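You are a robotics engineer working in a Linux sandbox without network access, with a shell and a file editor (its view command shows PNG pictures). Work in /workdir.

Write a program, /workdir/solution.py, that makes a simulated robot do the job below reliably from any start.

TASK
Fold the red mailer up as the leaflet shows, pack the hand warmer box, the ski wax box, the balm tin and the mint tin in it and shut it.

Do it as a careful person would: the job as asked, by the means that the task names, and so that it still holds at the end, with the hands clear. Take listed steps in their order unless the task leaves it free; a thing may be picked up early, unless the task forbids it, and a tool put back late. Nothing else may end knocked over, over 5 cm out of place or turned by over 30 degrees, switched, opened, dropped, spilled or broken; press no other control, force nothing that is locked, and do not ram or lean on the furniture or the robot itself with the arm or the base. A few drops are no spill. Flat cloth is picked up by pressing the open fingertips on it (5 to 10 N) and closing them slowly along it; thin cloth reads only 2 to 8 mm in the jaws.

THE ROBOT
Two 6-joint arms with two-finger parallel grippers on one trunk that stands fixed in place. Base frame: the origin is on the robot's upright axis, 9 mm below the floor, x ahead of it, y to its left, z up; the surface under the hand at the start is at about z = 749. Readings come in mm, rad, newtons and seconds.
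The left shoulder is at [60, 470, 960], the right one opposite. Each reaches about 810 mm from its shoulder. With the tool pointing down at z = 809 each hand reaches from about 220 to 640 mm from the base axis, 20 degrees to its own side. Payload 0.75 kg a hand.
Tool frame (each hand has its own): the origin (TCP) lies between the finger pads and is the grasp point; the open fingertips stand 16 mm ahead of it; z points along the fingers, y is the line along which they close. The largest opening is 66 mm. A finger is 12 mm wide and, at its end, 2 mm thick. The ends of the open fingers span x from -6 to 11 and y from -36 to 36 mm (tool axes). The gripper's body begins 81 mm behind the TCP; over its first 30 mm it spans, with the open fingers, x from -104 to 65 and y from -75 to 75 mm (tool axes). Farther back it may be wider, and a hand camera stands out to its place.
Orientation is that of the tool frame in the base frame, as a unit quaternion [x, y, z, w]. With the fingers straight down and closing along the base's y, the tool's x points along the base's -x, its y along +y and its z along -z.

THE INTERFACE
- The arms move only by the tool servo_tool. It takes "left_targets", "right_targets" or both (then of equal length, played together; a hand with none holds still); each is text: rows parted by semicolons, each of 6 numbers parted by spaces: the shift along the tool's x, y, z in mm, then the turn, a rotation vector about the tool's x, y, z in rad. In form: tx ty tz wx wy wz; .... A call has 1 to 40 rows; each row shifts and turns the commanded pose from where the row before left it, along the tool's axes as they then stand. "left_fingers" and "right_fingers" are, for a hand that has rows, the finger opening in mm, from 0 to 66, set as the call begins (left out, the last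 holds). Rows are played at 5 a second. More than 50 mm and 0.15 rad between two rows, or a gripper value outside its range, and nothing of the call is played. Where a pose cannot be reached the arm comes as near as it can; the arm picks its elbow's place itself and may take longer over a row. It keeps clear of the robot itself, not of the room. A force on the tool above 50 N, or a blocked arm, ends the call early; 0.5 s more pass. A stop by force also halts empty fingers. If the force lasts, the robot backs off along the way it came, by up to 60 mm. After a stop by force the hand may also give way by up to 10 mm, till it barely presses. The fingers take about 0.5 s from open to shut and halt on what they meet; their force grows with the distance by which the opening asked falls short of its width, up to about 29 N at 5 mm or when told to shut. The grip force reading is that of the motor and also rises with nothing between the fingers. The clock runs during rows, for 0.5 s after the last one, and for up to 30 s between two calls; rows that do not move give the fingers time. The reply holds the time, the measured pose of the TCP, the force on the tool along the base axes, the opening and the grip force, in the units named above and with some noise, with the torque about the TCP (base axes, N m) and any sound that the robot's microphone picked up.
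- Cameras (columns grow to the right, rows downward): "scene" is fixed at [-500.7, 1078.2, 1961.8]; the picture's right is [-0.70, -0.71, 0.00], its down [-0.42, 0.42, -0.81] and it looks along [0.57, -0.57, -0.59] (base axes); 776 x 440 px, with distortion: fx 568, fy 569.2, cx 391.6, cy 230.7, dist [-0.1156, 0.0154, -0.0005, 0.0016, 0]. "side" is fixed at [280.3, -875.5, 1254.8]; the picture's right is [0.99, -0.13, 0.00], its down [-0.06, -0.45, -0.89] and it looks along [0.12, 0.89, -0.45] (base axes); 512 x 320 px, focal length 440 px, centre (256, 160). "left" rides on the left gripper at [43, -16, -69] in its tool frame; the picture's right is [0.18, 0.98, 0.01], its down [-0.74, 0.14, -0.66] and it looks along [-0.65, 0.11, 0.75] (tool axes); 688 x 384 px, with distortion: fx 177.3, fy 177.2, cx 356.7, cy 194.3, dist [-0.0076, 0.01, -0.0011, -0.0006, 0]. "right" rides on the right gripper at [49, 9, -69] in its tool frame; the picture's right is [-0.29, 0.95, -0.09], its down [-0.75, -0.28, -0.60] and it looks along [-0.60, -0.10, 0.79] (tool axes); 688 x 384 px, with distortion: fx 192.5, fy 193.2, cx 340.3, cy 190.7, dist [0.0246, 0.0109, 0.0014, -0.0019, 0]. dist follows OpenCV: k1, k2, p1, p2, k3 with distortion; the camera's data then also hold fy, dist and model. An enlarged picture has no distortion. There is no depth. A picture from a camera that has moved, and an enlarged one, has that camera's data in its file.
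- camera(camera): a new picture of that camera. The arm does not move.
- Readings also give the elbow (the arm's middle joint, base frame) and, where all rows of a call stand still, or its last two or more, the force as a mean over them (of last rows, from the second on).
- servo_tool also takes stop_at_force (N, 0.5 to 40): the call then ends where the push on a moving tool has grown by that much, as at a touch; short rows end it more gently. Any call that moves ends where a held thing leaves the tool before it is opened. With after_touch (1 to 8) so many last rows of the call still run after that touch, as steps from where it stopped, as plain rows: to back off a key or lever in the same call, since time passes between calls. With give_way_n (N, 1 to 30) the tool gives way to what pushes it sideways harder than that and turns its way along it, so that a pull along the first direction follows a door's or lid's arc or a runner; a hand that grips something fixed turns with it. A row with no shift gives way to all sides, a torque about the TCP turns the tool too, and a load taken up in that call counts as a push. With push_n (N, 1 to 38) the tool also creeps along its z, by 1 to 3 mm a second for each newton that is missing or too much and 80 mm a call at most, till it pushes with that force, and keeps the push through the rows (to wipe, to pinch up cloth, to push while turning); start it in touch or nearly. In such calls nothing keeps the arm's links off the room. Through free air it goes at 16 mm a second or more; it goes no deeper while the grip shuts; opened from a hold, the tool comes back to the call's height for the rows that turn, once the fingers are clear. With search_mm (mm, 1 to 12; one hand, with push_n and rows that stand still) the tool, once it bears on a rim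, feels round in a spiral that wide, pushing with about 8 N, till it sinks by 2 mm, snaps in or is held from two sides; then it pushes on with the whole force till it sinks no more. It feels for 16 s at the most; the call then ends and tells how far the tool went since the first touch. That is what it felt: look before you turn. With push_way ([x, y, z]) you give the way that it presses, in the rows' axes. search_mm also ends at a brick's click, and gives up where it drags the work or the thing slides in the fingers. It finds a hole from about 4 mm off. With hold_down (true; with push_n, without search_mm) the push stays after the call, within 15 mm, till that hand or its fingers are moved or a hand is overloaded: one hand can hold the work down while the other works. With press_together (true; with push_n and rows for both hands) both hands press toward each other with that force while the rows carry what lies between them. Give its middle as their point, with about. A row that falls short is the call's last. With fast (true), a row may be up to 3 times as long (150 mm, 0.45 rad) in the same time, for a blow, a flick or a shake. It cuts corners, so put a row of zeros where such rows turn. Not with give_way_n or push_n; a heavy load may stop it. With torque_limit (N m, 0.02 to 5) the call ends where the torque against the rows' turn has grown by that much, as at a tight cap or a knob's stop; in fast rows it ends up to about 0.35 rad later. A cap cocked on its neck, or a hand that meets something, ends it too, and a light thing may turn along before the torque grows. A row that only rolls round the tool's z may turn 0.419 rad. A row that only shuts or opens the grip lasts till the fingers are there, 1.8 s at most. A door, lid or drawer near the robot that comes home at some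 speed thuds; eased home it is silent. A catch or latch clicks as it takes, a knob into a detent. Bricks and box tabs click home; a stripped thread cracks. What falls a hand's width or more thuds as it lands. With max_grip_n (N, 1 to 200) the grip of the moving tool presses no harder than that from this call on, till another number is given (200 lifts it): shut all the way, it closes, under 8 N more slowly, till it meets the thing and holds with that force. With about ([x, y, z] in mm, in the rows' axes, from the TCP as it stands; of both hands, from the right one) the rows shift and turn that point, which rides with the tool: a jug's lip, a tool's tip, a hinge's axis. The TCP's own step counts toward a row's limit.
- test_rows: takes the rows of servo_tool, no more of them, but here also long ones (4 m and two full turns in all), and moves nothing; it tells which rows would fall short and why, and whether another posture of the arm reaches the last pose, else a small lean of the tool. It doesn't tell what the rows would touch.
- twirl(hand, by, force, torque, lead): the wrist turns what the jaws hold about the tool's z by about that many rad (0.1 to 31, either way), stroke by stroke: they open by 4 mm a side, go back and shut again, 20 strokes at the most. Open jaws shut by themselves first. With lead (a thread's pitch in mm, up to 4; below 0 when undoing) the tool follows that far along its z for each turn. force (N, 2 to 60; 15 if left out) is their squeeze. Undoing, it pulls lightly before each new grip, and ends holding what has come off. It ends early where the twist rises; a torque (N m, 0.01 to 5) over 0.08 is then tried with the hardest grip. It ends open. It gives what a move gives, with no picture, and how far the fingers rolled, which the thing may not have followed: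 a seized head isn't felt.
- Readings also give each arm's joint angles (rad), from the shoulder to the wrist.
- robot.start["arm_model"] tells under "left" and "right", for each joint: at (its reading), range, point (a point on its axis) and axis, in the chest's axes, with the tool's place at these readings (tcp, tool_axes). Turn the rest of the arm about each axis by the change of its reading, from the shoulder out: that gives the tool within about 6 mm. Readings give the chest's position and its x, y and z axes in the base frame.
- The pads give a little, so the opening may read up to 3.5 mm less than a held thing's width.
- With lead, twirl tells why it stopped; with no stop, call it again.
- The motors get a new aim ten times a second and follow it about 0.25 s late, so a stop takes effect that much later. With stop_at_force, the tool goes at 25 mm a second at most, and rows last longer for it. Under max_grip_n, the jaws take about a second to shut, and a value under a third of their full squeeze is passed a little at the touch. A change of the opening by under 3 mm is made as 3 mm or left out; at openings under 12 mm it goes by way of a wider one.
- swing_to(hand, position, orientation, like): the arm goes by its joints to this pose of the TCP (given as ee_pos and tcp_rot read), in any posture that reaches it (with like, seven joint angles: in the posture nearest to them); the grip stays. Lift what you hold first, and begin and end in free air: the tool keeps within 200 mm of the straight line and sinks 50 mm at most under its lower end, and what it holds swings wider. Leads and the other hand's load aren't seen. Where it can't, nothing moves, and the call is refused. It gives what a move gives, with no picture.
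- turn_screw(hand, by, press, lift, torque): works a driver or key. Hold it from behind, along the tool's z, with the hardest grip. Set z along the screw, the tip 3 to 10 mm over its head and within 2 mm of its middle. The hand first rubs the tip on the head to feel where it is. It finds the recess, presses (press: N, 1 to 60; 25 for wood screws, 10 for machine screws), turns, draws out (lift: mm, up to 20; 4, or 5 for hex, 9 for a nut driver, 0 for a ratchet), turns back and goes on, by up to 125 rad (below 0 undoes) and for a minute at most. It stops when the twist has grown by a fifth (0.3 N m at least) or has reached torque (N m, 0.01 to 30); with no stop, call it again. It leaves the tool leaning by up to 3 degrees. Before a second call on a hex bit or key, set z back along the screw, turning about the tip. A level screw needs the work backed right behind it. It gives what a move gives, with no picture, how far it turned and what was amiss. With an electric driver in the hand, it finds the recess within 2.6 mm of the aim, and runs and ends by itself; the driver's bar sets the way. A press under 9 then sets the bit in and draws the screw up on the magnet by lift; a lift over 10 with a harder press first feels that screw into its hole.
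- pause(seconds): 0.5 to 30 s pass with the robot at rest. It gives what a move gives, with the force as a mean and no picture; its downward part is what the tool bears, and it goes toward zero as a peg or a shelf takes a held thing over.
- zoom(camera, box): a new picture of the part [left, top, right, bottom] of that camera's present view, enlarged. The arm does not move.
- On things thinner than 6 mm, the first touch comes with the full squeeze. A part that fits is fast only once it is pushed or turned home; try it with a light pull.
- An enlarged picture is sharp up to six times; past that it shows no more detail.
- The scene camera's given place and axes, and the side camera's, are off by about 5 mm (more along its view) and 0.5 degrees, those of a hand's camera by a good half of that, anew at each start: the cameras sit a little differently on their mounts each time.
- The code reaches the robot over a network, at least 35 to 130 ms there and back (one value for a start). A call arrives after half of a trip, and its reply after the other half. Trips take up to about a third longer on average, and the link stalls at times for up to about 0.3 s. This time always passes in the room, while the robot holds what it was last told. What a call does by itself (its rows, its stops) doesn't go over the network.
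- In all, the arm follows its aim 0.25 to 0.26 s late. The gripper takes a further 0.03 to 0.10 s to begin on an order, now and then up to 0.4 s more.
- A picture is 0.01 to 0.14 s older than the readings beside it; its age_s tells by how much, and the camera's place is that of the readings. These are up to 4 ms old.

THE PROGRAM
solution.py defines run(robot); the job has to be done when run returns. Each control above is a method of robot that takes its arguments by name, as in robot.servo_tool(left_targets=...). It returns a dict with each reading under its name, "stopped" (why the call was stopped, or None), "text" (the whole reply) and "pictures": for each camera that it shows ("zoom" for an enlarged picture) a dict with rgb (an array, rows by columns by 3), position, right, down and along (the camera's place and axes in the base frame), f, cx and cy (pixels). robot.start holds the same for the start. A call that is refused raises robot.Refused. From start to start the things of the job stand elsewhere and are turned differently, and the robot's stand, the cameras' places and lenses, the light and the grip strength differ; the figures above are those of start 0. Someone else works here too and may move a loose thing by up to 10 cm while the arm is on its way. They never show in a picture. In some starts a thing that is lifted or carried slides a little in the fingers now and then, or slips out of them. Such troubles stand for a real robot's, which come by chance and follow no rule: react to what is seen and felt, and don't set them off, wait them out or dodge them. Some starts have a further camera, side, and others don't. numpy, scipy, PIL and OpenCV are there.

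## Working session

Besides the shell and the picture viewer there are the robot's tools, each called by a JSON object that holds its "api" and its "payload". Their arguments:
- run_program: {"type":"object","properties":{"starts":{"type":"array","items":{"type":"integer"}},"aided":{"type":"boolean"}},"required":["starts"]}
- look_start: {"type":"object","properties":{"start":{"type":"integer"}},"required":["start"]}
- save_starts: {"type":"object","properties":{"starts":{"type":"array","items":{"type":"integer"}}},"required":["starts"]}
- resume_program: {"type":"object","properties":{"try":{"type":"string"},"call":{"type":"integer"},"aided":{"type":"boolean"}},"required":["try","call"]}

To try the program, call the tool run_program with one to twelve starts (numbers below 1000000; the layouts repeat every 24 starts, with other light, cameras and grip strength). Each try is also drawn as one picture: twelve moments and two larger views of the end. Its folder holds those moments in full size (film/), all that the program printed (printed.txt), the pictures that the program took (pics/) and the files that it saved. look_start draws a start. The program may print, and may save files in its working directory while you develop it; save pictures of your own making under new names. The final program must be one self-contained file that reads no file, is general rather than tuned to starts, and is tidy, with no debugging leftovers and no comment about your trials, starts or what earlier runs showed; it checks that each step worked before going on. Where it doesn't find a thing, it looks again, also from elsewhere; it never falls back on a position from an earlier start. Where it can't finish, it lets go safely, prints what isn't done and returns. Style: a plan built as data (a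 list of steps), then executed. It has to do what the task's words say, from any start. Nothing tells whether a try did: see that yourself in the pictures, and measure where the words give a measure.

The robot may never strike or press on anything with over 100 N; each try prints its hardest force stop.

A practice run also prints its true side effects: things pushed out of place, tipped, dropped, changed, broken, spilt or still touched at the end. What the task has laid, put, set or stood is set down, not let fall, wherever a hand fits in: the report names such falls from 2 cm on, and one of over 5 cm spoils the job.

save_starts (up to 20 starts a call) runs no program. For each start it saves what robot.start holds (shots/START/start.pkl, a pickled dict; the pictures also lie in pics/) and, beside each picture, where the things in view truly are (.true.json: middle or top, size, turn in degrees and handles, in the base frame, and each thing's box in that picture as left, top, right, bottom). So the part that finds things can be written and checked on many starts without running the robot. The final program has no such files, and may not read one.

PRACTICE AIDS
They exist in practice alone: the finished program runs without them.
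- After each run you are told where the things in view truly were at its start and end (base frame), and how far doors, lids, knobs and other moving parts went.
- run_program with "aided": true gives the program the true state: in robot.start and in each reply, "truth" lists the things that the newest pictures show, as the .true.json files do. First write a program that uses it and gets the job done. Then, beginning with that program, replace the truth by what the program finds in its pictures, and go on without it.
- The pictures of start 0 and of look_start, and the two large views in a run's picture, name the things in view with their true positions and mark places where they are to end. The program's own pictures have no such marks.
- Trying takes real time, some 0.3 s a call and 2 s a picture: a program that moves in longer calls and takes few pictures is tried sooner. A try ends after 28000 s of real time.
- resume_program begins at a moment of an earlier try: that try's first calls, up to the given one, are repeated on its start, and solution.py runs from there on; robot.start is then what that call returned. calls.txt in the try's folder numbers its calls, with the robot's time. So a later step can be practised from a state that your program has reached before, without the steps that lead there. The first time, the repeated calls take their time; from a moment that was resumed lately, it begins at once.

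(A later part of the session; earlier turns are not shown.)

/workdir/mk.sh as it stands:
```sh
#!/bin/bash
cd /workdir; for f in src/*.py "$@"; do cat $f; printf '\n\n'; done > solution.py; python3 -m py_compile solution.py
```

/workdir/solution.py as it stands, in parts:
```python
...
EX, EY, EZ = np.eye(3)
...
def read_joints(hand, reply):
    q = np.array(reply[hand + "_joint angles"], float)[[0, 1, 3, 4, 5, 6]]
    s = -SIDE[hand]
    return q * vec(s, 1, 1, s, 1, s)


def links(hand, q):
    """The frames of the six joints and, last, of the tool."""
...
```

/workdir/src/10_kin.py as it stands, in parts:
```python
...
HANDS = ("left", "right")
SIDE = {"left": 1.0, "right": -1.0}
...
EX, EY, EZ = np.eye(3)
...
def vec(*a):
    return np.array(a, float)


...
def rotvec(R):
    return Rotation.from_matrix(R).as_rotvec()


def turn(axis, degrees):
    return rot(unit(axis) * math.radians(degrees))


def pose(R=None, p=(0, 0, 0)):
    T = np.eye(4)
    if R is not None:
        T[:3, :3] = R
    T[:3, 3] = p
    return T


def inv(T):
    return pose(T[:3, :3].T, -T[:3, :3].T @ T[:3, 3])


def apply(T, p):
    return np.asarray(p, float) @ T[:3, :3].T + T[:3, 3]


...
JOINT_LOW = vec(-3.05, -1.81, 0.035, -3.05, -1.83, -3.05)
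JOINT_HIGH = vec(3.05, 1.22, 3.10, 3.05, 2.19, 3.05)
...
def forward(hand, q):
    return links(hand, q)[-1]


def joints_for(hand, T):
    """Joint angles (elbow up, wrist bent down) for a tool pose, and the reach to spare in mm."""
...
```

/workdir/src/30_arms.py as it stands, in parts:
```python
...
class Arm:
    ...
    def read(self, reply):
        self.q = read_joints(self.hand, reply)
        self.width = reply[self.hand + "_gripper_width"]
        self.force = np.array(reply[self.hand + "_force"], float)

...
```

View /workdir/runs/004_start6/leaf.png

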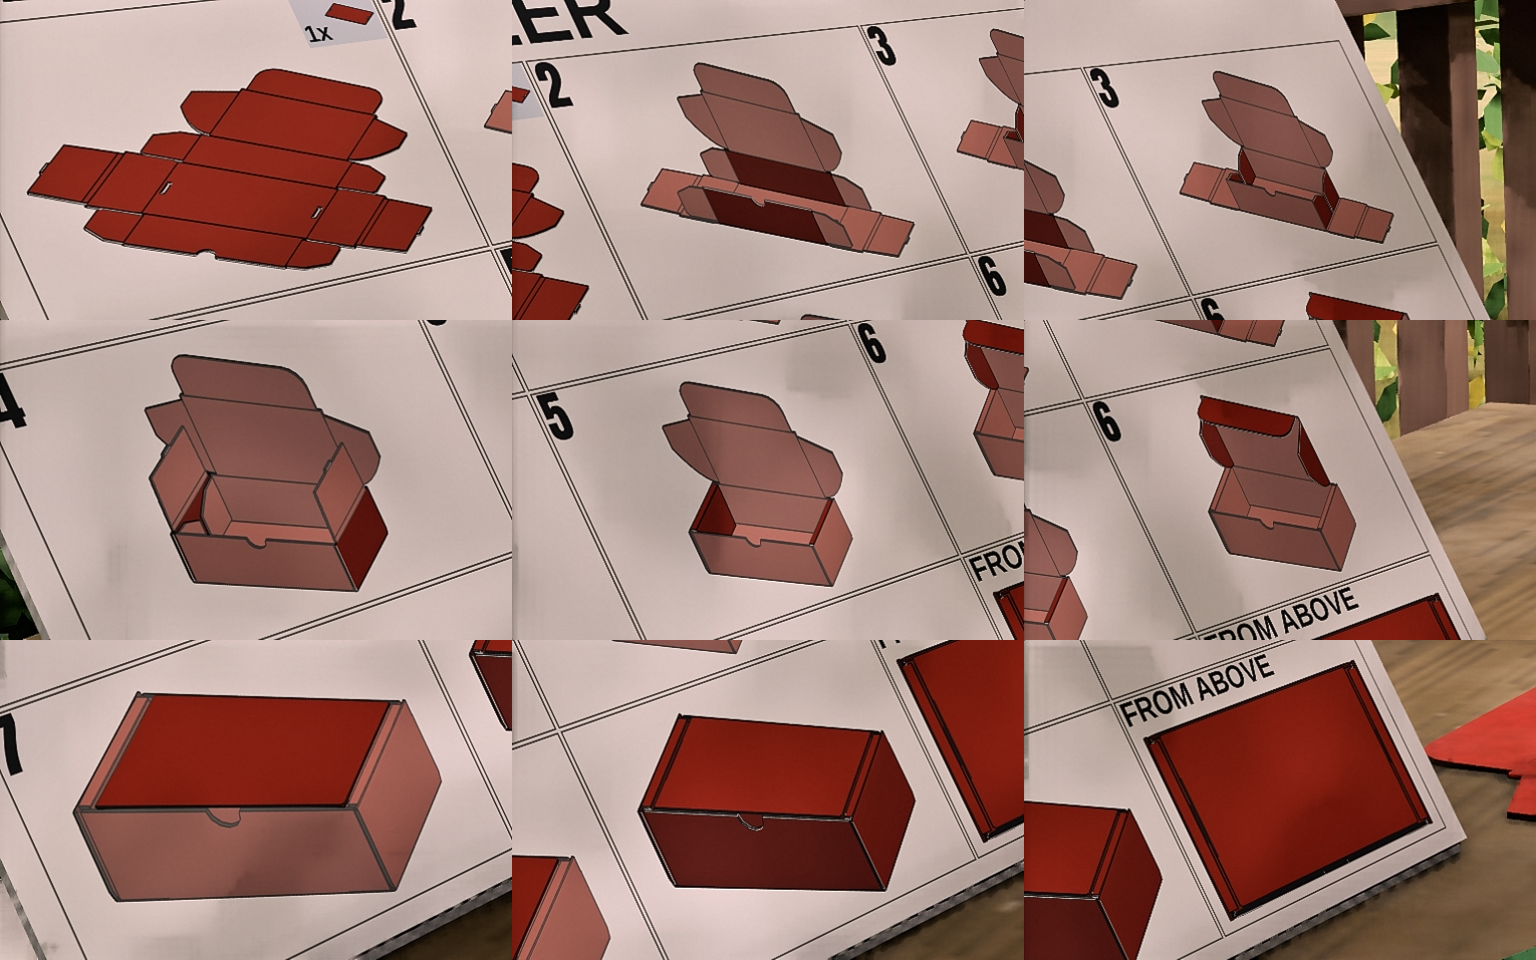

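View /workdir/runs/012_start14/s_ear_side.png

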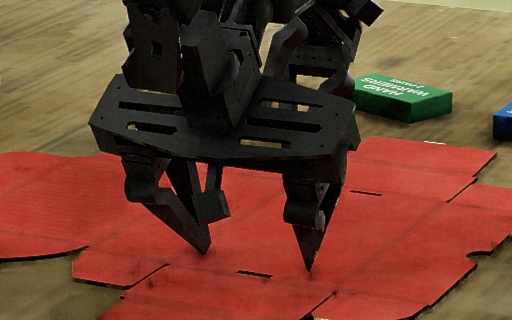

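```bash
cd /workdir && cat exp/e4.py exp/e2.py; cat tools/cal1.py tools/cal2.py; ls runs/008_start14 | head; tail -3 runs/008_start14/calls.txt; tail -3 runs/013_start14/calls.txt | cut -c1-200
```

```text
def run(robot):
    s=X(robot);s.M0=s.M.copy();L,R=HANDS
    s.sync(L);s.sync(R)
    s.go(L,s.tool(L,(-130,60,120),(.5,0,-1),x=(0,-1,0)),w=0)
    s.go(R,s.tool(R,(130,60,120),(-.1,0,-1),x=(0,-1,0)),w=0)
    q0={h:joints_for(h,s.arms[h].command)[0] for h in HANDS};out=[]
    def to(d,z=0):
        kw={}
        for h in HANDS:
            a=s.arms[h];T=forward(h,q0[h]+np.radians(d));D=inv(a.command)@T;a.command=T
            kw[h+'_targets']=' '.join('%.6f'%x for x in [*D[:3,3],*rotvec(D[:3,:3])])+';0 0 0 0 0 0'*z
        r=robot.servo_tool(**kw)
        out.append((np.array(d),{h:(np.degrees(read_joints(h,r)-q0[h]),r[h+'_force'],r[h+'_ft_torque'],np.array(r[h+'_ee_pos'])-forward(h,read_joints(h,r))[:3,3]) for h in HANDS}))
    tri=np.r_[1:7,5:-7:-1,-5:1]/6
    for j,amp in enumerate((1,3.6,1.8,1.5,1.5,1.5)):
        for t in tri: to(np.eye(6)[j]*amp*t)
    rng=np.random.default_rng(0)
    for k in range(24):
        d=rng.normal(size=6)*(1,1.2,1.2,1,1,1)
        to((d+out[-1][0])/2);to(d);to(d,3)
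    pickle.dump((q0,out),open('d.pkl','wb'))
import pickle
def rd(r,h): return pose(Rotation.from_quat(r[h+'_tcp_rot']).as_matrix(), r[h+'_ee_pos'])
def run(robot):
    rng=np.random.default_rng(1)
    cmd={h:rd(robot.start,h) for h in HANDS}
    data=[];pics=[]
    def go(h,T,step=30,**kw):
        D=inv(cmd[h])@T
        qa,qb=joints_for(h,cmd[h])[0],joints_for(h,T)[0]
        n=max(1,int(np.ceil(max(np.linalg.norm(D[:3,3])/step,np.abs(qb-qa)[3:].sum()/0.12+np.abs(qb-qa)[:3].sum()/0.2))))
        rows=[];P=cmd[h];qs=[]
        for i in range(n):
            s=(i+1)/n
            Q=forward(h,qa+(qb-qa)*s);Q[:3,3]=cmd[h][:3,3]*(1-s)+T[:3,3]*s
            Q=forward(h,joints_for(h,Q)[0])
            D=inv(P)@Q;P=Q;qs.append(joints_for(h,Q)[0])
            rows.append(' '.join('%.5f'%x for x in [*D[:3,3],*rotvec(D[:3,:3])]))
        for i in range(0,n,40):
            r=robot.servo_tool(**{h+'_targets':';'.join(rows[i:i+40])},**kw)
        cmd[h]=P
        data.append((h,qs,{k:v for k,v in r.items() if k not in('truth','pictures')}))
        return r
    m=[t for t in robot.start['truth'] if t['name']=='red mailer'][0]
    down=np.diag([-1.,1,-1])
    for h in HANDS:
        go(OTHER[h],pose(down,(330,-420*SIDE[h],1050)))
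        k=0
        while k<30:
            a=rng.uniform(0,2*np.pi);tilt=rng.uniform(0,45)
            R=turn((np.cos(a),np.sin(a),0),tilt)@turn(EZ,rng.uniform(-180,180))@down
            p=np.array(m['centre'])+vec(rng.uniform(-60,130),rng.uniform(-150,150),rng.uniform(70,170))
            T=pose(R,p);q,sp=joints_for(h,T)
            if sp<15 or (q<JOINT_LOW+.15).any() or (q>JOINT_HIGH-.15).any() or q[4]<.45 or abs(q[3])>1.2: continue
            if apply(T,[(x,y,-100) for x in(-110,70) for y in (-80,80)]+[(0,0,-200)])[:,0].min()<215: continue
            k+=1
            r=go(h,T,**{h+'_fingers':66})
            for j in range(3):
                T2=pose(rot(rng.normal(size=3)*0.03)@R,p+rng.normal(size=3)*12)
                if joints_for(h,T2)[1]<8: continue
                r=go(h,T2,step=5)
                if j!=1:
                    c=robot.camera(camera=h)['pictures'][h]
                    c['rgb']=None
                    pics.append((len(data)-1,c))
    pickle.dump((m,data,pics,{k:v for k,v in robot.start.items() if k!='pictures'}),open('cal.pkl','wb'))
    print([d[2]['stopped'] for d in data if d[2]['stopped']][:3])
import pickle,sys,glob
sys.path.insert(0,'/workdir')
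from solution import *
from scipy.ndimage import map_coordinates
from scipy.optimize import least_squares
def campose(c): 
    R=np.array([c['right'],c['down'],c['along']]).T;u,_,v=np.linalg.svd(R);return pose(u@v,c['position'])
def proj(c,P):
    z=np.maximum(P[...,2],1e-3);x=P[...,0]/z;y=P[...,1]/z
    k1,k2,p1,p2,k3=c.get('dist',[0]*5);r=np.minimum(x*x+y*y,9);g=1+k1*r+k2*r*r
    return np.stack([(x*g+2*p1*x*y+p2*(r+2*x*x))*c['f']+c['cx']-.5,(y*g+p1*(r+2*y*y)+2*p2*x*y)*c.get('fy',c['f'])+c['cy']-.5],-1)
pts=[];nrm=[]
for n,(par,at,ax,o) in PANELS.items():
    for a,b in zip(o,np.roll(o,-1,0)):
        L=np.linalg.norm(b-a);t=(b-a)/L;nn=vec(t[1],-t[0])
        for s in np.arange(2,L-1.9,3):
            p=a+t*s
            if max(inside_by(PANELS[m][3],np.array([p+nn*d for d in (1,3,6)])).max() for m in PANELS if m!=n)<-.5:
                pts.append([*p,CARD]);nrm.append([*nn,0])
pts=np.array(pts);nrm=np.array(nrm)
def fit(c,rgb,C,M,T,dbg=None):
    f=rgb.astype(np.float32)
    red=cv2.GaussianBlur(np.clip(f[...,0]-1.6*f[...,1],0,None),(0,0),.7)
    mask=np.zeros(red.shape,np.uint8)
    for h in hand_hulls(66)[:2]:
        h=np.vstack([h[:4]*(1-s)+h[4:8]*s for s in np.linspace(0,1.2,8)])
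        P=apply(inv(C)@T,h);P=P[P[:,2]>3]
        cv2.fillConvexPoly(mask,cv2.convexHull(np.clip(proj(c,P),-3000,3000).astype(np.int32)),1)
    mask=cv2.dilate(mask,np.ones((19,19),np.uint8))
    X=inv(C)@M;X0=X.copy();x=np.zeros(6)
    for rng in (35,30,25,20,14,10,7,5,4,3,3):
        P=apply(X,pts);uv=proj(c,P);tan=proj(c,apply(X,pts+.5*np.cross(EZ,nrm)))-uv;out=proj(c,apply(X,pts+.5*nrm))-uv
        n=np.c_[tan[:,1],-tan[:,0]];n/=np.linalg.norm(n,axis=1)[:,None]+1e-9;n*=np.sign((n*out).sum(1))[:,None]
        ok=(P[:,2]>20)&(uv[:,0]>4)&(uv[:,0]<red.shape[1]-5)&(uv[:,1]>4)&(uv[:,1]<red.shape[0]-5)&(np.hypot(P[:,0],P[:,1])<2.4*P[:,2])
        i=np.where(ok)[0];s=np.arange(-rng,rng+.01,.5)
        S=uv[i,None]+s[None,:,None]*n[i,None]
        V=map_coordinates(red,[S[...,1],S[...,0]],order=1,mode='nearest');K=map_coordinates(mask,[S[...,1],S[...,0]],order=0,mode='nearest')
        G=(V[:,:-2]-V[:,2:])*(K[:,1:-1]==0);k=np.clip(G.argmax(1),1,G.shape[1]-2);a=np.arange(len(i))
        g0,g1,g2=G[a,k-1],G[a,k],G[a,k+1]
        d=s[k+1]+.5*np.clip((g2-g0)/(2*(2*g1-g0-g2)+1e-6),-1,1)
        good=(g1>5)&(g0>0)&(g2>0);i=i[good];d=d[good]
        if len(i)<20: return None
        J=np.stack([((proj(c,apply(pose(rot(e[3:]*1e-4),e[:3]*1e-2),P[i]))-uv[i])*n[i]).sum(1) for e in np.eye(6)],1)/vec(1e-2,1e-2,1e-2,1e-4,1e-4,1e-4)
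        dx=np.zeros(6);Pr=np.diag(1/vec(12,12,12,.07,.07,.07)**2)
        for it in range(6):
            w=1/(1+((d-J@dx)/(rng/6))**2)/(rng/2)**2
            H=J.T@(J*w[:,None])+Pr
            dx=np.linalg.solve(H,J.T@(w*d)-Pr@x)
        X=pose(rot(dx[3:]),dx[:3])@X;D=X@inv(X0);x=np.r_[D[:3,3],rotvec(D[:3,:3])]
    res=d-J@dx
    if dbg is not None:
        im=rgb[...,::-1].copy();im[mask>0]//=2
        for u in proj(c,apply(X0,pts))[ok]: cv2.circle(im,tuple(np.clip(u,-999,999).astype(int)),1,(255,255,0),-1)
        for u in uv[i]: cv2.circle(im,tuple(np.round(u).astype(int)),1,(0,255,0),-1)
        dbg.append(im)
    inl=np.abs(res)<1
    return M@inv(X),np.median(np.abs(res)),inl.sum(),np.sqrt(np.diag(np.linalg.inv(H))),(pts[i][inl],(uv[i]+d[:,None]*n[i])[inl],n[i][inl])
if __name__=='__main__':
  from tools.mont import mont
  for s in (10,14):
    m,data,pics,st=pickle.load(open(f'runs/008_start{s}/cal.pkl','rb'))
    files=[f for f in sorted(glob.glob(f'runs/008_start{s}/pics/*.png')) if '/000_' not in f]
    M=pose(turn(EZ,m['yaw']),(*m['centre'][:2],m['centre'][2]-1.4))
    dbg=[];out=[]
    for f,(k,c) in zip(files,pics):
        h,qs,r=data[k];T=rd(r,h);C=campose(c)
        o=fit(c,cv2.imread(f)[...,::-1],C,M,T,dbg)
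        if o is None: continue
        Tt=o[0]@inv(C)@T
        out.append((h,k,c,o))
        if len(out)%12==0: print(h[0],np.round(apply(Tt,TIP)-apply(T,TIP),1),np.round(np.degrees(rotvec(Tt[:3,:3]@T[:3,:3].T)),1),round(o[1],2),o[2],np.round(o[3][:3],1),np.round(np.degrees(joints_for(h,Tt)[0]-read_joints(h,r)),1),np.round((inv(T)@C)[:3,3],1))
    pickle.dump(out,open(f'/tmp/fit{s}.pkl','wb'))
  mont(dbg[::20],3,'/tmp/m.png',560)
import sys
sys.path.insert(0,'/workdir');sys.path.insert(0,'/workdir/tools')
from cal1 import *
np.set_printoptions(precision=2,suppress=True,linewidth=200)
def tw(x): return pose(rot(np.radians(x[3:6])),x[:3])
def grav(h,q):
    L=links(h,q);ms=[(1,(10,0,200),.8),(2,(0,0,105),.32),(3,(0,0,51),.41),(4,(0,0,46),.115),(5,(-10,0,115),.6)]
    t=np.zeros(6)
    for k,p,m in ms:
        P=apply(L[k],p)
        for j in range(k+1):
            ax=L[j][:3,:3]@(EZ,EY,EY,EZ,EY,EZ)[j];t[j]+=ax@np.cross(P-L[j][:3,3],-EZ*9.81*m)/1000
    return t
for s in (10,14):
  m,data,pics,st=pickle.load(open(f'runs/008_start{s}/cal.pkl','rb'))
  M=pose(turn(EZ,m['yaw']),(*m['centre'][:2],m['centre'][2]-1.4))
  for h in HANDS:
    obs=[]
    for hh,k,c,o in pickle.load(open(f'/tmp/fit{s}.pkl','rb')):
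        if hh==h and o[2]>90 and o[1]<.32 and o[3][:3].max()<3:
            r=data[k][2];q=read_joints(h,r);qp=read_joints(h,data[k-1][2])
            obs.append(dict(c=c,C=campose(c),T=forward(h,q),q=q,e=o[4],Ct=o[0],sd=o[3],g=grav(h,q),dirn=np.tanh((q-qp)/.004)))
    ms=[inv(o['T'])@o['C'] for o in obs]
    Mo=pose(Rotation.from_matrix([a[:3,:3] for a in ms]).mean().as_matrix(),np.mean([a[:3,3] for a in ms],0))
    for o in obs: o['q2']=joints_for(h,o['C']@inv(Mo))[0]
    print(s,h,len(obs),'q2-q',np.degrees(np.std([o['q2']-o['q'] for o in obs],0)))
    def cam(x,o):
        S=pose(p=M[:3,3])
        return S@tw(x[12:18])@inv(S)@forward(h,o['q2']+np.radians(x[6:12]+x[18:24]*o['g']+x[24:30]*o['dirn']+x[30:36]*np.tanh(o['g']/.03)))@tw(x[:6])@Mo
    for name,idx in (('tool',[*range(6),12,13,14,17]),('tool+q',[*range(11),12,13,14,17]),('+flex',[*range(11),12,13,14,17,19,20,21,22]),('+dir',[*range(11),12,13,14,17,19,20,21,22,*range(24,30)]),('+lash',[*range(11),12,13,14,17,19,20,21,22,33,34,35])):
        sig=np.r_[[10]*6,[3]*6,[.5]*6,[3]*18]
        def f(y):
            x=np.zeros(36);x[idx]=y
            return np.concatenate([((proj(o['c'],apply(inv(cam(x,o))@M,o['e'][0][::3]))-o['e'][1][::3])*o['e'][2][::3]).sum(1) for o in obs]+[y/sig[idx]])
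        r=least_squares(f,np.zeros(len(idx)));r=least_squares(f,r.x,loss='soft_l1',f_scale=.5)
        x=np.zeros(36);x[idx]=r.x
        e=np.array([apply(cam(x,o)@inv(Mo),TIP)-apply(o['Ct']@inv(Mo),TIP) for o in obs if o['sd'][:3].max()<1.0])
        print('  ',name,'px %.2f'%np.median(np.abs(r.fun)),'tip rms',np.sqrt((e**2).mean(0)),r.x)
cal.pkl
calls.txt
film
film.png
pics
printed.txt
solution.py
366 678.7 s servo_tool
367 680.9 s servo_tool
368 681.2 s camera
218 198.8 s servo_tool
219 199.7 s servo_tool
220 201.1 s servo_tool
```

```bash
cd /workdir && cat > exp/e5.py <<'E'
import pickle,time
def rd(r,h): return pose(Rotation.from_quat(r[h+'_tcp_rot']).as_matrix(), r[h+'_ee_pos'])
def run(robot):
    rng=np.random.default_rng(1);t0=time.time()
    cmd={h:rd(robot.start,h) for h in HANDS};data=[]
    for h in HANDS:
        T=cmd[h];robot.swing_to(hand=h,position=T[:3,3].tolist(),orientation=Rotation.from_matrix(T[:3,:3]).as_quat().tolist())
    def go(qs,n=None):
        qa={h:joints_for(h,cmd[h])[0] for h in HANDS}
        n=n or max(int(np.abs(qs[h]-qa[h])[3:].sum()/.13+np.abs(qs[h]-qa[h])[:3].sum()/.075)+1 for h in HANDS)
        rows={h:[] for h in HANDS}
        for h in HANDS:
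            for i in range(n):
                Q=forward(h,qa[h]+(qs[h]-qa[h])*(i+1)/n);D=inv(cmd[h])@Q;cmd[h]=Q
                rows[h].append(' '.join('%.6f'%x for x in [*D[:3,3],*rotvec(D[:3,:3])]))
        for i in range(0,n,39):
            r=robot.servo_tool(**{h+'_targets':';'.join(rows[h][i:i+39])+';0 0 0 0 0 0' for h in HANDS})
            if 'out of reach' in r['text'] or r['stopped']: print(r['text'][:200])
        data.append((qs,{k:v for k,v in r.items() if k not in('truth','pictures','text')}))
    down=np.diag([-1.,1,-1])
    for k in range(14):
        qs={}
        for h in HANDS:
          while h not in qs:
            a=rng.uniform(0,2*np.pi);tilt=rng.uniform(0,45)
            R=turn((np.cos(a),np.sin(a),0),tilt)@turn(EZ,rng.uniform(-90,90))@down
            T=pose(R,(rng.uniform(340,600),SIDE[h]*rng.uniform(170,450),rng.uniform(830,900)));q,sp=joints_for(h,T)
            if sp<25 or (q<JOINT_LOW+.2).any() or (q>JOINT_HIGH-.2).any() or q[4]<.45 or abs(q[3])>1.2: continue
            P=apply(T,[(x,y,-100) for x in(-110,70) for y in (-80,80)]+[(0,0,-200)])
            if P[:,0].min()<235 or (P[:,1]*SIDE[h]).min()<50: continue
            qs[h]=q
        go(qs)
        d=rng.choice([-1,1],6)*np.radians([1,2.2,1.2,1,1,1])
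        for s in (1,-1,1): go({h:qs[h]+s*d for h in HANDS},4)
    pickle.dump(data,open('d.pkl','wb'));print(time.time()-t0,data[-1][1]['time_s'])
E
./mk.sh exp/e5.py
```

```text
(no output)
```

{"api": "run_program", "payload": {"starts": [14,10,5,6], "aided": true}}

```text
start 14: the program ran to its end; ended at 171 s after 62 calls; force stops 0; side effects: none; picture: runs/014_start14/film.png
truly, at the start (base frame, mm): red mailer middle [357.0, 6.0, 735.0], turned -93.0 degrees; hand warmer box middle [453.0, -316.0, 741.0], turned -24.0 degrees; red mailer inside top [361.0, 6.0, 736.0], turned -93.0 degrees; ski wax box middle [340.0, -300.0, 742.0], turned 87.0 degrees; balm tin middle [326.0, 293.0, 742.0], turned -116.0 degrees; mint tin middle [445.0, 304.0, 742.0], turned -64.0 degrees; red mailer left wall top middle [364.0, 161.0, 735.0], turned to -0.0 degrees (shut 90.0, open 0.0); red mailer left outer wall middle [363.0, 128.0, 735.0], turned to -0.0 degrees (shut 90.0, open 0.0); red mailer left inner wall middle [366.0, 192.0, 735.0], turned to -0.0 degrees (shut 90.0, open 0.0); red mailer left back ear middle [441.0, 115.0, 735.0], turned to 0.0 degrees (shut 90.0, open 0.0); red mailer left front ear middle [283.0, 122.0, 735.0], turned to -0.0 degrees (shut 90.0, open 0.0); red mailer left lid wing middle [521.0, 102.0, 735.0], turned to 0.0 degrees (shut 90.0, open 0.0); red mailer back wall middle [438.0, 2.0, 735.0], turned to -0.0 degrees (shut 90.0, open 0.0); red mailer front wall middle [277.0, 10.0, 735.0], turned to 0.0 degrees (shut 90.0, open 0.0); red mailer lid middle [516.0, -1.0, 735.0], turned to -0.0 degrees (shut 90.0, open 0.0); red mailer right front ear middle [273.0, -103.0, 735.0], turned to -0.0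 degrees (shut 90.0, open 0.0)
truly, at the end (base frame, mm): red mailer middle [357.0, 6.0, 735.0], turned -93.0 degrees; hand warmer box middle [453.0, -316.0, 741.0], turned -24.0 degrees; red mailer inside top [361.0, 6.0, 736.0], turned -93.0 degrees; ski wax box middle [340.0, -300.0, 742.0], turned 87.0 degrees; balm tin middle [326.0, 293.0, 742.0], turned -116.0 degrees; mint tin middle [445.0, 304.0, 742.0], turned -64.0 degrees; red mailer right inner wall middle [348.0, -180.0, 735.0], turned to -0.0 degrees (shut 90.0, open 0.0); leaflet middle [804.0, 283.0, 866.0], turned -81.0 degrees; red mailer right lid wing middle [512.0, -104.0, 735.0], turned to 0.0 degrees (shut 90.0, open 0.0); red mailer right back ear middle [431.0, -110.0, 735.0], turned to 0.0 degrees (shut 90.0, open 0.0); red mailer right wall top middle [350.0, -149.0, 735.0], turned to -0.0 degrees (shut 90.0, open 0.0); red mailer left lid wing middle [521.0, 102.0, 735.0], turned to 0.0 degrees (shut 90.0, open 0.0); red mailer right outer wall middle [351.0, -116.0, 735.0], turned to -0.0 degrees (shut 90.0, open 0.0); red mailer left inner wall middle [366.0, 192.0, 735.0], turned to -0.0 degrees (shut 90.0, open 0.0); red mailer left back ear middle [441.0, 115.0, 735.0], turned to 0.0 degrees (shut 90.0, open 0.0); red mailer left wall top middle [364.0, 161.0, 735.0], turned to -0.0 degrees (shut 90.0, open 0.0)
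truly, parts that move: red mailer left wall top turns from 90 (shut) to 0 (open) degrees: -0 at the start, -0 to -0 on the way, -0 at the end; red mailer left outer wall turns from 90 (shut) to 0 (open) degrees: -0 at the start, -0 to -0 on the way, -0 at the end; red mailer left inner wall turns from 90 (shut) to 0 (open) degrees: -0 at the start, -0 to -0 on the way, -0 at the end; red mailer left back ear turns from 90 (shut) to 0 (open) degrees: 0 at the start, 0 to 0 on the way, 0 at the end; red mailer left front ear turns from 90 (shut) to 0 (open) degrees: -0 at the start, -0 to -0 on the way, -0 at the end; red mailer left lid wing turns from 90 (shut) to 0 (open) degrees: 0 at the start, 0 to 0 on the way, 0 at the end; red mailer back wall turns from 90 (shut) to 0 (open) degrees: -0 at the start, -0 to -0 on the way, -0 at the end; red mailer front wall turns from 90 (shut) to 0 (open) degrees: 0 at the start, 0 to 0 on the way, 0 at the end
76.24730086326599 171.3

start 10: the program ran to its end; ended at 168 s after 62 calls; force stops 0; side effects: none; picture: runs/014_start10/film.png
truly, at the start (base frame, mm): red mailer middle [364.0, -8.0, 745.0], turned -80.0 degrees; hand warmer box middle [419.0, 312.0, 752.0], turned -8.0 degrees; red mailer inside top [368.0, -7.0, 746.0], turned -80.0 degrees; ski wax box middle [263.0, -281.0, 752.0], turned -171.0 degrees; balm tin middle [536.0, -197.0, 752.0], turned 129.0 degrees; mint tin middle [465.0, 210.0, 752.0], turned 79.0 degrees; red mailer right inner wall middle [397.0, -191.0, 745.0], turned to -0.0 degrees (shut 90.0, open 0.0); red mailer right wall top middle [392.0, -160.0, 745.0], turned to -0.0 degrees (shut 90.0, open 0.0); red mailer left inner wall middle [330.0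, 175.0, 745.0], turned to -0.0 degrees (shut 90.0, open 0.0); red mailer left back ear middle [421.0, 117.0, 745.0], turned to 0.0 degrees (shut 90.0, open 0.0); red mailer right outer wall middle [386.0, -128.0, 745.0], turned to -0.0 degrees (shut 90.0, open 0.0); red mailer left wall top middle [336.0, 145.0, 745.0], turned to -0.0 degrees (shut 90.0, open 0.0); red mailer left lid wing middle [502.0, 122.0, 745.0], turned to 0.0 degrees (shut 90.0, open 0.0); red mailer right front ear middle [306.0, -133.0, 745.0], turned to -0.0 degrees (shut 90.0, open 0.0); red mailer left outer wall middle [341.0, 113.0, 745.0], turned to -0.0 degrees (shut 90.0, open 0.0); red mailer right back ear middle [462.0, -104.0, 745.0], turned to 0.0 degrees (shut 90.0, open 0.0)
truly, at the end (base frame, mm): red mailer middle [364.0, -8.0, 745.0], turned -80.0 degrees; hand warmer box middle [419.0, 312.0, 752.0], turned -8.0 degrees; red mailer inside top [368.0, -7.0, 746.0], turned -80.0 degrees; ski wax box middle [263.0, -281.0, 752.0], turned -171.0 degrees; balm tin middle [536.0, -197.0, 752.0], turned 129.0 degrees; mint tin middle [465.0, 210.0, 752.0], turned 79.0 degrees; leaflet middle [734.0, 244.0, 876.0], turned -80.0 degrees; red mailer right inner wall middle [397.0, -191.0, 745.0], turned to -0.0 degrees (shut 90.0, open 0.0); red mailer right wall top middle [392.0, -160.0, 745.0], turned to -0.0 degrees (shut 90.0, open 0.0); red mailer left lid wing middle [502.0, 122.0, 745.0], turned to 0.0 degrees (shut 90.0, open 0.0); red mailer right outer wall middle [386.0, -128.0, 745.0], turned to -0.0 degrees (shut 90.0, open 0.0); red mailer right back ear middle [462.0, -104.0, 745.0], turned to 0.0 degrees (shut 90.0, open 0.0); red mailer right lid wing middle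 [539.0, -80.0, 745.0], turned to 0.0 degrees (shut 90.0, open 0.0); red mailer left back ear middle [421.0, 117.0, 745.0], turned to 0.0 degrees (shut 90.0, open 0.0); red mailer right front ear middle [306.0, -133.0, 745.0], turned to -0.0 degrees (shut 90.0, open 0.0); red mailer left inner wall middle [330.0, 175.0, 745.0], turned to -0.0 degrees (shut 90.0, open 0.0)
truly, parts that move: red mailer right inner wall turns from 90 (shut) to 0 (open) degrees: -0 at the start, -0 to -0 on the way, -0 at the end; red mailer right wall top turns from 90 (shut) to 0 (open) degrees: -0 at the start, -0 to -0 on the way, -0 at the end; red mailer left inner wall turns from 90 (shut) to 0 (open) degrees: -0 at the start, -0 to -0 on the way, -0 at the end; red mailer left back ear turns from 90 (shut) to 0 (open) degrees: 0 at the start, 0 to 0 on the way, 0 at the end; red mailer right outer wall turns from 90 (shut) to 0 (open) degrees: -0 at the start, -0 to -0 on the way, -0 at the end; red mailer left wall top turns from 90 (shut) to 0 (open) degrees: -0 at the start, -0 to -0 on the way, -0 at the end; red mailer left lid wing turns from 90 (shut) to 0 (open) degrees: 0 at the start, 0 to 0 on the way, 0 at the end; red mailer right front ear turns from 90 (shut) to 0 (open) degrees: -0 at the start, -0 to -0 on the way, -0 at the end
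75.53674077987671 167.7

start 5: the program ran to its end; ended at 167 s after 62 calls; force stops 0; side effects: none; picture: runs/014_start5/film.png
truly, at the start (base frame, mm): red mailer middle [324.0, 19.0, 746.0], turned -79.0 degrees; hand warmer box middle [589.0, -208.0, 752.0], turned -122.0 degrees; red mailer inside top [328.0, 20.0, 747.0], turned -79.0 degrees; ski wax box middle [378.0, 308.0, 753.0], turned -149.0 degrees; balm tin middle [228.0, 253.0, 753.0], turned 87.0 degrees; mint tin middle [310.0, -273.0, 752.0], turned 116.0 degrees; red mailer right wall top middle [353.0, -133.0, 746.0], turned to -0.0 degrees (shut 90.0, open 0.0); red mailer right outer wall middle [347.0, -101.0, 746.0], turned to -0.0 degrees (shut 90.0, open 0.0); red mailer right inner wall middle [359.0, -164.0, 746.0], turned to -0.0 degrees (shut 90.0, open 0.0); red mailer right front ear middle [267.0, -106.0, 746.0], turned to -0.0 degrees (shut 90.0, open 0.0); red mailer right back ear middle [423.0, -76.0, 746.0], turned to 0.0 degrees (shut 90.0, open 0.0); red mailer front wall middle [245.0, 4.0, 746.0], turned to 0.0 degrees (shut 90.0, open 0.0); red mailer left wall top middle [295.0, 171.0, 746.0], turned to -0.0 degrees (shut 90.0, open 0.0); red mailer left outer wall middle [301.0, 140.0, 746.0], turned to -0.0 degrees (shut 90.0, open 0.0); red mailer left inner wall middle [289.0, 202.0, 746.0], turned to -0.0 degrees (shut 90.0, open 0.0); red mailer left back ear middle [381.0, 144.0, 746.0], turned to 0.0 degrees (shut 90.0, open 0.0)
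truly, at the end (base frame, mm): red mailer middle [324.0, 19.0, 746.0], turned -79.0 degrees; hand warmer box middle [589.0, -208.0, 752.0], turned -122.0 degrees; red mailer inside top [328.0, 20.0, 747.0], turned -79.0 degrees; ski wax box middle [378.0, 308.0, 753.0], turned -149.0 degrees; balm tin middle [228.0, 253.0, 753.0], turned 87.0 degrees; mint tin middle [310.0, -273.0, 752.0], turned 116.0 degrees; leaflet middle [687.0, 349.0, 877.0], turned -75.0 degrees; red mailer right inner wall middle [359.0, -164.0, 746.0], turned to -0.0 degrees (shut 90.0, open 0.0); red mailer left lid wing middle [462.0, 150.0, 746.0], turned to 0.0 degrees (shut 90.0, open 0.0); red mailer right wall top middle [353.0, -133.0, 746.0], turned to -0.0 degrees (shut 90.0, open 0.0); red mailer right back ear middle [423.0, -76.0, 746.0], turned to 0.0 degrees (shut 90.0, open 0.0); red mailer right outer wall middle [347.0, -101.0, 746.0], turned to -0.0 degrees (shut 90.0, open 0.0); red mailer right lid wing middle [500.0, -52.0, 746.0], turned to 0.0 degrees (shut 90.0, open 0.0); red mailer left back ear middle [381.0, 144.0, 746.0], turned to 0.0 degrees (shut 90.0, open 0.0); red mailer tuck flap middle [555.0, 63.0, 746.0], turned to -0.0 degrees (shut 90.0, open 0.0); red mailer right front ear middle [267.0, -106.0, 746.0], turned to -0.0 degrees (shut 90.0, open 0.0)
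truly, parts that move: red mailer right wall top turns from 90 (shut) to 0 (open) degrees: -0 at the start, -0 to -0 on the way, -0 at the end; red mailer right outer wall turns from 90 (shut) to 0 (open) degrees: -0 at the start, -0 to -0 on the way, -0 at the end; red mailer right inner wall turns from 90 (shut) to 0 (open) degrees: -0 at the start, -0 to -0 on the way, -0 at the end; red mailer right front ear turns from 90 (shut) to 0 (open) degrees: -0 at the start, -0 to -0 on the way, -0 at the end; red mailer right back ear turns from 90 (shut) to 0 (open) degrees: 0 at the start, 0 to 0 on the way, 0 at the end; red mailer front wall turns from 90 (shut) to 0 (open) degrees: 0 at the start, 0 to 0 on the way, 0 at the end; red mailer left wall top turns from 90 (shut) to 0 (open) degrees: -0 at the start, -0 to -0 on the way, -0 at the end; red mailer left outer wall turns from 90 (shut) to 0 (open) degrees: -0 at the start, -0 to -0 on the way, -0 at the end
75.62285423278809 167.1

start 6: the program ran to its end; ended at 169 s after 62 calls; force stops 0; side effects: post box leaflet is still touched; picture: runs/014_start6/film.png
truly, at the start (base frame, mm): red mailer middle [402.0, 118.0, 742.0], turned -84.0 degrees; hand warmer box middle [440.0, 470.0, 750.0], turned -103.0 degrees; red mailer inside top [406.0, 118.0, 744.0], turned -84.0 degrees; ski wax box middle [520.0, -150.0, 750.0], turned 126.0 degrees; balm tin middle [271.0, 324.0, 751.0], turned 32.0 degrees; mint tin middle [338.0, -217.0, 750.0], turned -149.0 degrees; red mailer right front ear middle [336.0, -3.0, 742.0], turned to -0.0 degrees (shut 90.0, open 0.0); red mailer right wall top middle [419.0, -36.0, 742.0], turned to -0.0 degrees (shut 90.0, open 0.0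); red mailer right outer wall middle [415.0, -4.0, 742.0], turned to -0.0 degrees (shut 90.0, open 0.0); red mailer right inner wall middle [423.0, -67.0, 742.0], turned to -0.0 degrees (shut 90.0, open 0.0); red mailer left inner wall middle [381.0, 303.0, 742.0], turned to -0.0 degrees (shut 90.0, open 0.0); red mailer left wall top middle [384.0, 272.0, 742.0], turned to -0.0 degrees (shut 90.0, open 0.0); red mailer front wall middle [322.0, 109.0, 742.0], turned to 0.0 degrees (shut 90.0, open 0.0); red mailer left outer wall middle [388.0, 240.0, 742.0], turned to -0.0 degrees (shut 90.0, open 0.0); red mailer left front ear middle [311.0, 221.0, 742.0], turned to -0.0 degrees (shut 90.0, open 0.0); red mailer left back ear middle [468.0, 238.0, 742.0], turned to 0.0 degrees (shut 90.0, open 0.0)
truly, at the end (base frame, mm): red mailer middle [402.0, 118.0, 742.0], turned -84.0 degrees; hand warmer box middle [440.0, 470.0, 750.0], turned -103.0 degrees; red mailer inside top [406.0, 118.0, 744.0], turned -84.0 degrees; ski wax box middle [520.0, -150.0, 750.0], turned 126.0 degrees; balm tin middle [271.0, 324.0, 751.0], turned 32.0 degrees; mint tin middle [338.0, -217.0, 750.0], turned -149.0 degrees; red mailer left lid wing middle [549.0, 238.0, 742.0], turned to 0.0 degrees (shut 90.0, open 0.0); red mailer left back ear middle [468.0, 238.0, 742.0], turned to 0.0 degrees (shut 90.0, open 0.0); leaflet middle [664.0, 524.0, 874.0], turned -86.0 degrees; red mailer left inner wall middle [381.0, 303.0, 742.0], turned to -0.0 degrees (shut 90.0, open 0.0); red mailer left wall top middle [384.0, 272.0, 742.0], turned to -0.0 degrees (shut 90.0, open 0.0); red mailer left outer wall middle [388.0, 240.0, 742.0], turned to -0.0 degrees (shut 90.0, open 0.0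); red mailer tuck flap middle [635.0, 144.0, 742.0], turned to -0.0 degrees (shut 90.0, open 0.0); red mailer lid middle [560.0, 136.0, 742.0], turned to -0.0 degrees (shut 90.0, open 0.0); red mailer back wall middle [482.0, 127.0, 742.0], turned to -0.0 degrees (shut 90.0, open 0.0); red mailer right inner wall middle [423.0, -67.0, 742.0], turned to -0.0 degrees (shut 90.0, open 0.0)
truly, parts that move: red mailer right front ear turns from 90 (shut) to 0 (open) degrees: -0 at the start, -0 to -0 on the way, -0 at the end; red mailer right wall top turns from 90 (shut) to 0 (open) degrees: -0 at the start, -0 to -0 on the way, -0 at the end; red mailer right outer wall turns from 90 (shut) to 0 (open) degrees: -0 at the start, -0 to -0 on the way, -0 at the end; red mailer right inner wall turns from 90 (shut) to 0 (open) degrees: -0 at the start, -0 to -0 on the way, -0 at the end; red mailer left inner wall turns from 90 (shut) to 0 (open) degrees: -0 at the start, -0 to -0 on the way, -0 at the end; red mailer left wall top turns from 90 (shut) to 0 (open) degrees: -0 at the start, -0 to -0 on the way, -0 at the end; red mailer front wall turns from 90 (shut) to 0 (open) degrees: 0 at the start, 0 to 0 on the way, 0 at the end; red mailer left outer wall turns from 90 (shut) to 0 (open) degrees: -0 at the start, -0 to -0 on the way, -0 at the end
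76.91954946517944 168.9
```

```bash
cd /workdir && cat > tools/db.py <<'E'
import sys,pickle
sys.path.insert(0,'/workdir')
from solution import *
np.set_printoptions(precision=2,suppress=True,linewidth=200)
def grav(h,q):
    L=links(h,q);ms=[(1,(10,0,200),.8),(2,(0,0,105),.32),(3,(0,0,51),.41),(4,(0,0,46),.115),(5,(-10,0,115),.6)]
    t=np.zeros(6)
    for k,p,m in ms:
        P=apply(L[k],p)
        for j in range(k+1):
            ax=L[j][:3,:3]@(EZ,EY,EY,EZ,EY,EZ)[j];t[j]+=ax@np.cross(P-L[j][:3,3],-EZ*9.81*m)/1000
    return t
def rd(r,h): return pose(Rotation.from_quat(r[h+'_tcp_rot']).as_matrix(), r[h+'_ee_pos'])
for j in range(6):
  print('joint',j)
  for s in (14,10,5):
    data=pickle.load(open(f'runs/014_start{s}/d.pkl','rb'))
    for h in HANDS:
        A=[];b=[]
        for k in range(len(data)):
            if k%4<2: continue
            q=data[k][0][h];w=np.sign(q-data[k-1][0][h])[j];r=read_joints(h,data[k][1]);g=grav(h,r)[j]
            A.append([1,w,g,w*abs(g)]);b.append(np.degrees(r-q)[j])
        A=np.array(A);b=np.array(b);x=np.linalg.lstsq(A,b,rcond=1e-3)[0];print('  ',s,h[0],x,'res %.2f'%(A@x-b).std(),'g',A[:,2].min().round(1),A[:,2].max().round(1))
E
python3 tools/db.py
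```

```text
joint 0
   14 l [ 0.12 -0.11  0.    0.  ] res 0.16 g 0.0 0.0
   14 r [ 0.09 -0.08  0.    0.  ] res 0.11 g 0.0 0.0
   10 l [ 0.06 -0.19  0.    0.  ] res 0.13 g 0.0 0.0
   10 r [ 0.03 -0.13  0.    0.  ] res 0.19 g 0.0 0.0
   5 l [ 0.08 -0.12  0.    0.  ] res 0.08 g 0.0 0.0
   5 r [-0.01 -0.15  0.    0.  ] res 0.10 g 0.0 0.0
joint 1
   14 l [ 0.39 -0.79  0.13 -0.06] res 0.19 g 3.7 8.0
   14 r [ 0.19 -0.57  0.17 -0.08] res 0.15 g 3.0 8.3
   10 l [ 0.13 -0.59  0.18 -0.07] res 0.18 g 3.6 8.0
   10 r [ 0.8  -0.61  0.05 -0.08] res 0.16 g 3.0 8.3
   5 l [ 0.32 -0.69  0.17 -0.07] res 0.11 g 3.7 8.0
   5 r [ 0.31 -0.59  0.13 -0.09] res 0.10 g 3.0 8.3
joint 2
   14 l [ 1.05 -0.2  -0.3  -0.05] res 0.32 g 2.5 3.3
   14 r [ 0.02  0.08  0.07 -0.18] res 0.29 g 2.3 3.3
   10 l [ 0.1   0.66  0.06 -0.34] res 0.31 g 2.5 3.3
   10 r [-0.71 -0.85  0.46  0.18] res 0.31 g 2.3 3.3
   5 l [ 0.12 -0.77  0.03  0.14] res 0.17 g 2.5 3.3
   5 r [-0.01 -0.24  0.2  -0.04] res 0.20 g 2.3 3.3
joint 3
   14 l [-0.02 -0.12  0.79  0.04] res 0.11 g -0.2 0.5
   14 r [-0.1  -0.19  1.21  1.17] res 0.21 g -0.2 0.3
   10 l [ 0.   -0.17  0.6   0.12] res 0.13 g -0.2 0.5
   10 r [-0.06 -0.17  0.91  0.3 ] res 0.16 g -0.2 0.3
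   5 l [ 0.04 -0.18  0.81  0.21] res 0.10 g -0.2 0.5
   5 r [-0.02 -0.21  0.36  0.95] res 0.18 g -0.2 0.3
joint 4
   14 l [ 0.21 -0.17  0.49 -0.3 ] res 0.23 g -0.5 0.1
   14 r [ 0.07 -0.21  0.58  0.3 ] res 0.22 g -0.4 0.3
   10 l [ 0.03 -0.22 -0.17 -0.1 ] res 0.29 g -0.5 0.1
   10 r [-0.23 -0.13  0.14 -0.18] res 0.29 g -0.4 0.3
   5 l [ 0.09 -0.24  0.14 -0.27] res 0.18 g -0.5 0.1
   5 r [-0.14 -0.17  0.7  -0.31] res 0.13 g -0.4 0.3
joint 5
   14 l [ 0.19 -0.22  4.08  5.03] res 0.21 g -0.0 0.0
   14 r [ 0.03 -0.15  5.99 -2.41] res 0.28 g -0.0 0.0
   10 l [ 0.12 -0.23  3.26  3.18] res 0.16 g -0.0 0.0
   10 r [-0.06 -0.16  1.83  1.31] res 0.31 g -0.0 0.0
   5 l [ 0.1  -0.14  3.1  -0.1 ] res 0.17 g -0.0 0.0
   5 r [-0.08 -0.12  1.24 -9.72] res 0.24 g -0.0 0.0
```

```bash
cd /workdir && cat > tools/db2.py <<'E'
exec(open('tools/db.py').read().split('for j in range(6):\n  print')[0])
for s in (14,5):
    data=pickle.load(open(f'runs/014_start{s}/d.pkl','rb'))
    for h in HANDS[1:]:
        for k in range(len(data) if s==14 else 24):
            if k%4<2: continue
            q=data[k][0][h];w=np.sign(q-data[k-1][0][h]);r=read_joints(h,data[k][1]);g=grav(h,r)
            m=vec(0,.3,0,0,0,0)+vec(0,.15,.14,.7,.4,0)*g-w*(vec(.13,.62,.35,.17,.2,.17)+vec(0,.075,0,0,0,0)*abs(g))
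            A=forward(h,q+np.radians(m));B=rd(data[k][1],h)
            print(s,k,np.degrees(r-q)-m,(B[:3,3]-A[:3,3]).round(1),np.degrees(rotvec(B[:3,:3]@A[:3,:3].T)))
E
python3 tools/db2.py
```

```text
14 2 [ 0.17  0.2  -0.36 -0.69  0.38  0.89] [0.6 0.1 0.3] [-0.25  0.26 -0.11]
14 3 [ 0.32 -0.07 -0.41 -0.51  0.23  0.54] [1.5 1.7 1.9] [-0.14 -0.16  0.25]
14 6 [ 0.08  0.43 -1.09  0.01  0.41  0.12] [2.5 1.8 1.2] [ 0.08 -0.11 -0.2 ]
14 7 [-0.01  0.11 -0.24 -0.04  0.02  0.18] [0.8 0.5 0.1] [-0.03 -0.15 -0.14]
14 10 [ 0.29  0.22 -0.36 -0.15  0.26  0.11] [ 0.2  1.7 -0.2] [-0.08  0.01  0.15]
14 11 [ 0.02  0.07 -0.52  0.21  0.36 -0.06] [1.2 1.8 2.1] [ 0.25  0.01 -0.05]
14 14 [-0.06  0.1  -0.35  0.77  0.1  -0.62] [1.  0.2 0.7] [ 0.21  0.11 -0.36]
14 15 [ 0.09 -0.07 -0.13 -0.25  0.11  0.  ] [1.  0.9 1.5] [-0.   -0.28  0.08]
14 18 [ 0.03 -0.01 -0.58 -0.17  0.28  0.08] [2.1 1.  2. ] [-0.02 -0.29  0.09]
14 19 [ 0.11  0.24 -0.3  -0.01  0.32 -0.26] [ 0.1  0.8 -0.3] [-0.06  0.26  0.29]
14 22 [ 0.27  0.01 -0.01 -0.39  0.13  0.36] [-0.3  1.2  0.4] [-0.22 -0.18  0.04]
14 23 [ 0.06 -0.18 -0.11  0.08  0.02  0.01] [-0.   1.3  1.8] [ 0.05 -0.21 -0.03]
14 26 [ 0.22 -0.05 -0.09 -0.26 -0.07  0.4 ] [0.3 1.2 0.8] [-0.18 -0.29 -0.04]
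14 27 [-0.05 -0.11  0.3   0.09 -0.34 -0.17] [-0.7  0.3 -0.6] [ 0.1  -0.16 -0.  ]
14 30 [ 0.17 -0.15  0.44 -0.11 -0.31  0.03] [-1.   0.8 -0.3] [-0.1  -0.22  0.27]
14 31 [ 0.32  0.01 -0.26  0.02  0.12  0.2 ] [0.9 2.7 1. ] [ 0.04 -0.23 -0.03]
14 34 [-0.03 -0.26  0.39 -0.03 -0.15 -0.2 ] [-1.  -0.3  0.7] [-0.02 -0.03  0.14]
14 35 [ 0.12 -0.08 -0.08 -0.27  0.05 -0.03] [0.5 0.3 0.8] [-0.29 -0.19  0.32]
14 38 [ 0.15  0.02 -0.11 -0.12  0.01 -0.4 ] [0.7 0.3 0.6] [ 0.19 -0.09  0.39]
14 39 [ 0.02 -0.15 -0.24  0.07  0.26 -0.05] [0.9 0.5 1.8] [ 0.06 -0.05  0.04]
14 42 [ 0.13  0.17 -0.15  0.15 -0.4   0.01] [ 0.7  2.2 -1. ] [ 0.18 -0.21 -0.04]
14 43 [-0.02  0.2  -0.29 -0.04  0.34 -0.11] [ 0.1 -0.5 -0.7] [-0.03  0.15  0.11]
14 46 [ 0.06 -0.07 -0.03  0.12 -0.13 -0.27] [0.1 0.8 0.7] [ 0.1  -0.04  0.18]
14 47 [ 0.04 -0.   -0.04  0.08 -0.02 -0.28] [0.3 0.6 0.6] [ 0.07 -0.14  0.22]
14 50 [-0.03  0.21 -0.17 -0.01 -0.16  0.03] [ 1.3 -0.6 -0.9] [-0.01 -0.16 -0.08]
14 51 [-0.17 -0.05  0.19 -0.25 -0.25 -0.03] [ 0.2 -2.2 -0.7] [-0.25 -0.06 -0.06]
14 54 [ 0.    0.06 -0.09 -0.21  0.06 -0.09] [ 0.3 -1.1 -0.6] [-0.31 -0.03  0.13]
14 55 [ 0.16  0.27 -0.62 -0.02  0.18 -0.14] [ 1.6  1.  -0.1] [-0.03 -0.12  0.38]
5 2 [ 0.05 -0.09  0.04 -0.   -0.02 -0.08] [0.  0.4 0.6] [-0.03 -0.07  0.12]
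5 3 [-0.08  0.11 -0.07  0.35 -0.05 -0.37] [0.6 0.4 0.3] [0.22 0.02 0.08]
5 6 [-0.15  0.04  0.06  0.12 -0.11  0.01] [ 0.4 -0.6 -0.8] [ 0.07  0.07 -0.2 ]
5 7 [-0.01 -0.29  0.16 -0.15 -0.1   0.07] [ 0.  -0.1  1.8] [ 0.05 -0.24 -0.15]
5 10 [ 0.06 -0.18  0.15 -0.15 -0.14  0.4 ] [0.  0.3 0.4] [-0.04 -0.27 -0.14]
5 11 [ 0.02 -0.1   0.17 -0.08 -0.15  0.06] [-0.   0.4  0.4] [ 0.15 -0.29  0.13]
5 14 [-0.29 -0.23 -0.06  0.37 -0.13 -0.51] [ 0.8 -1.   1.1] [ 0.15 -0.1  -0.09]
5 15 [-0.14 -0.07 -0.01 -0.36 -0.12  0.  ] [ 0.9 -0.3  0.6] [-0.   -0.18  0.18]
5 18 [ 0.03 -0.   -0.18  0.    0.05 -0.03] [0.2 0.8 0.4] [ 0.02 -0.12 -0.06]
5 19 [-0.   -0.27  0.1   0.05 -0.08 -0.15] [0.1 0.1 1.4] [ 0.16 -0.14 -0.02]
5 22 [ 0.04 -0.1   0.1  -0.62 -0.1   0.53] [ 0.4 -0.3  1. ] [-0.21 -0.29 -0.07]
5 23 [ 0.06  0.11 -0.11 -0.27 -0.09  0.18] [ 0.6  1.  -0.3] [ 0.03 -0.21  0.08]
```

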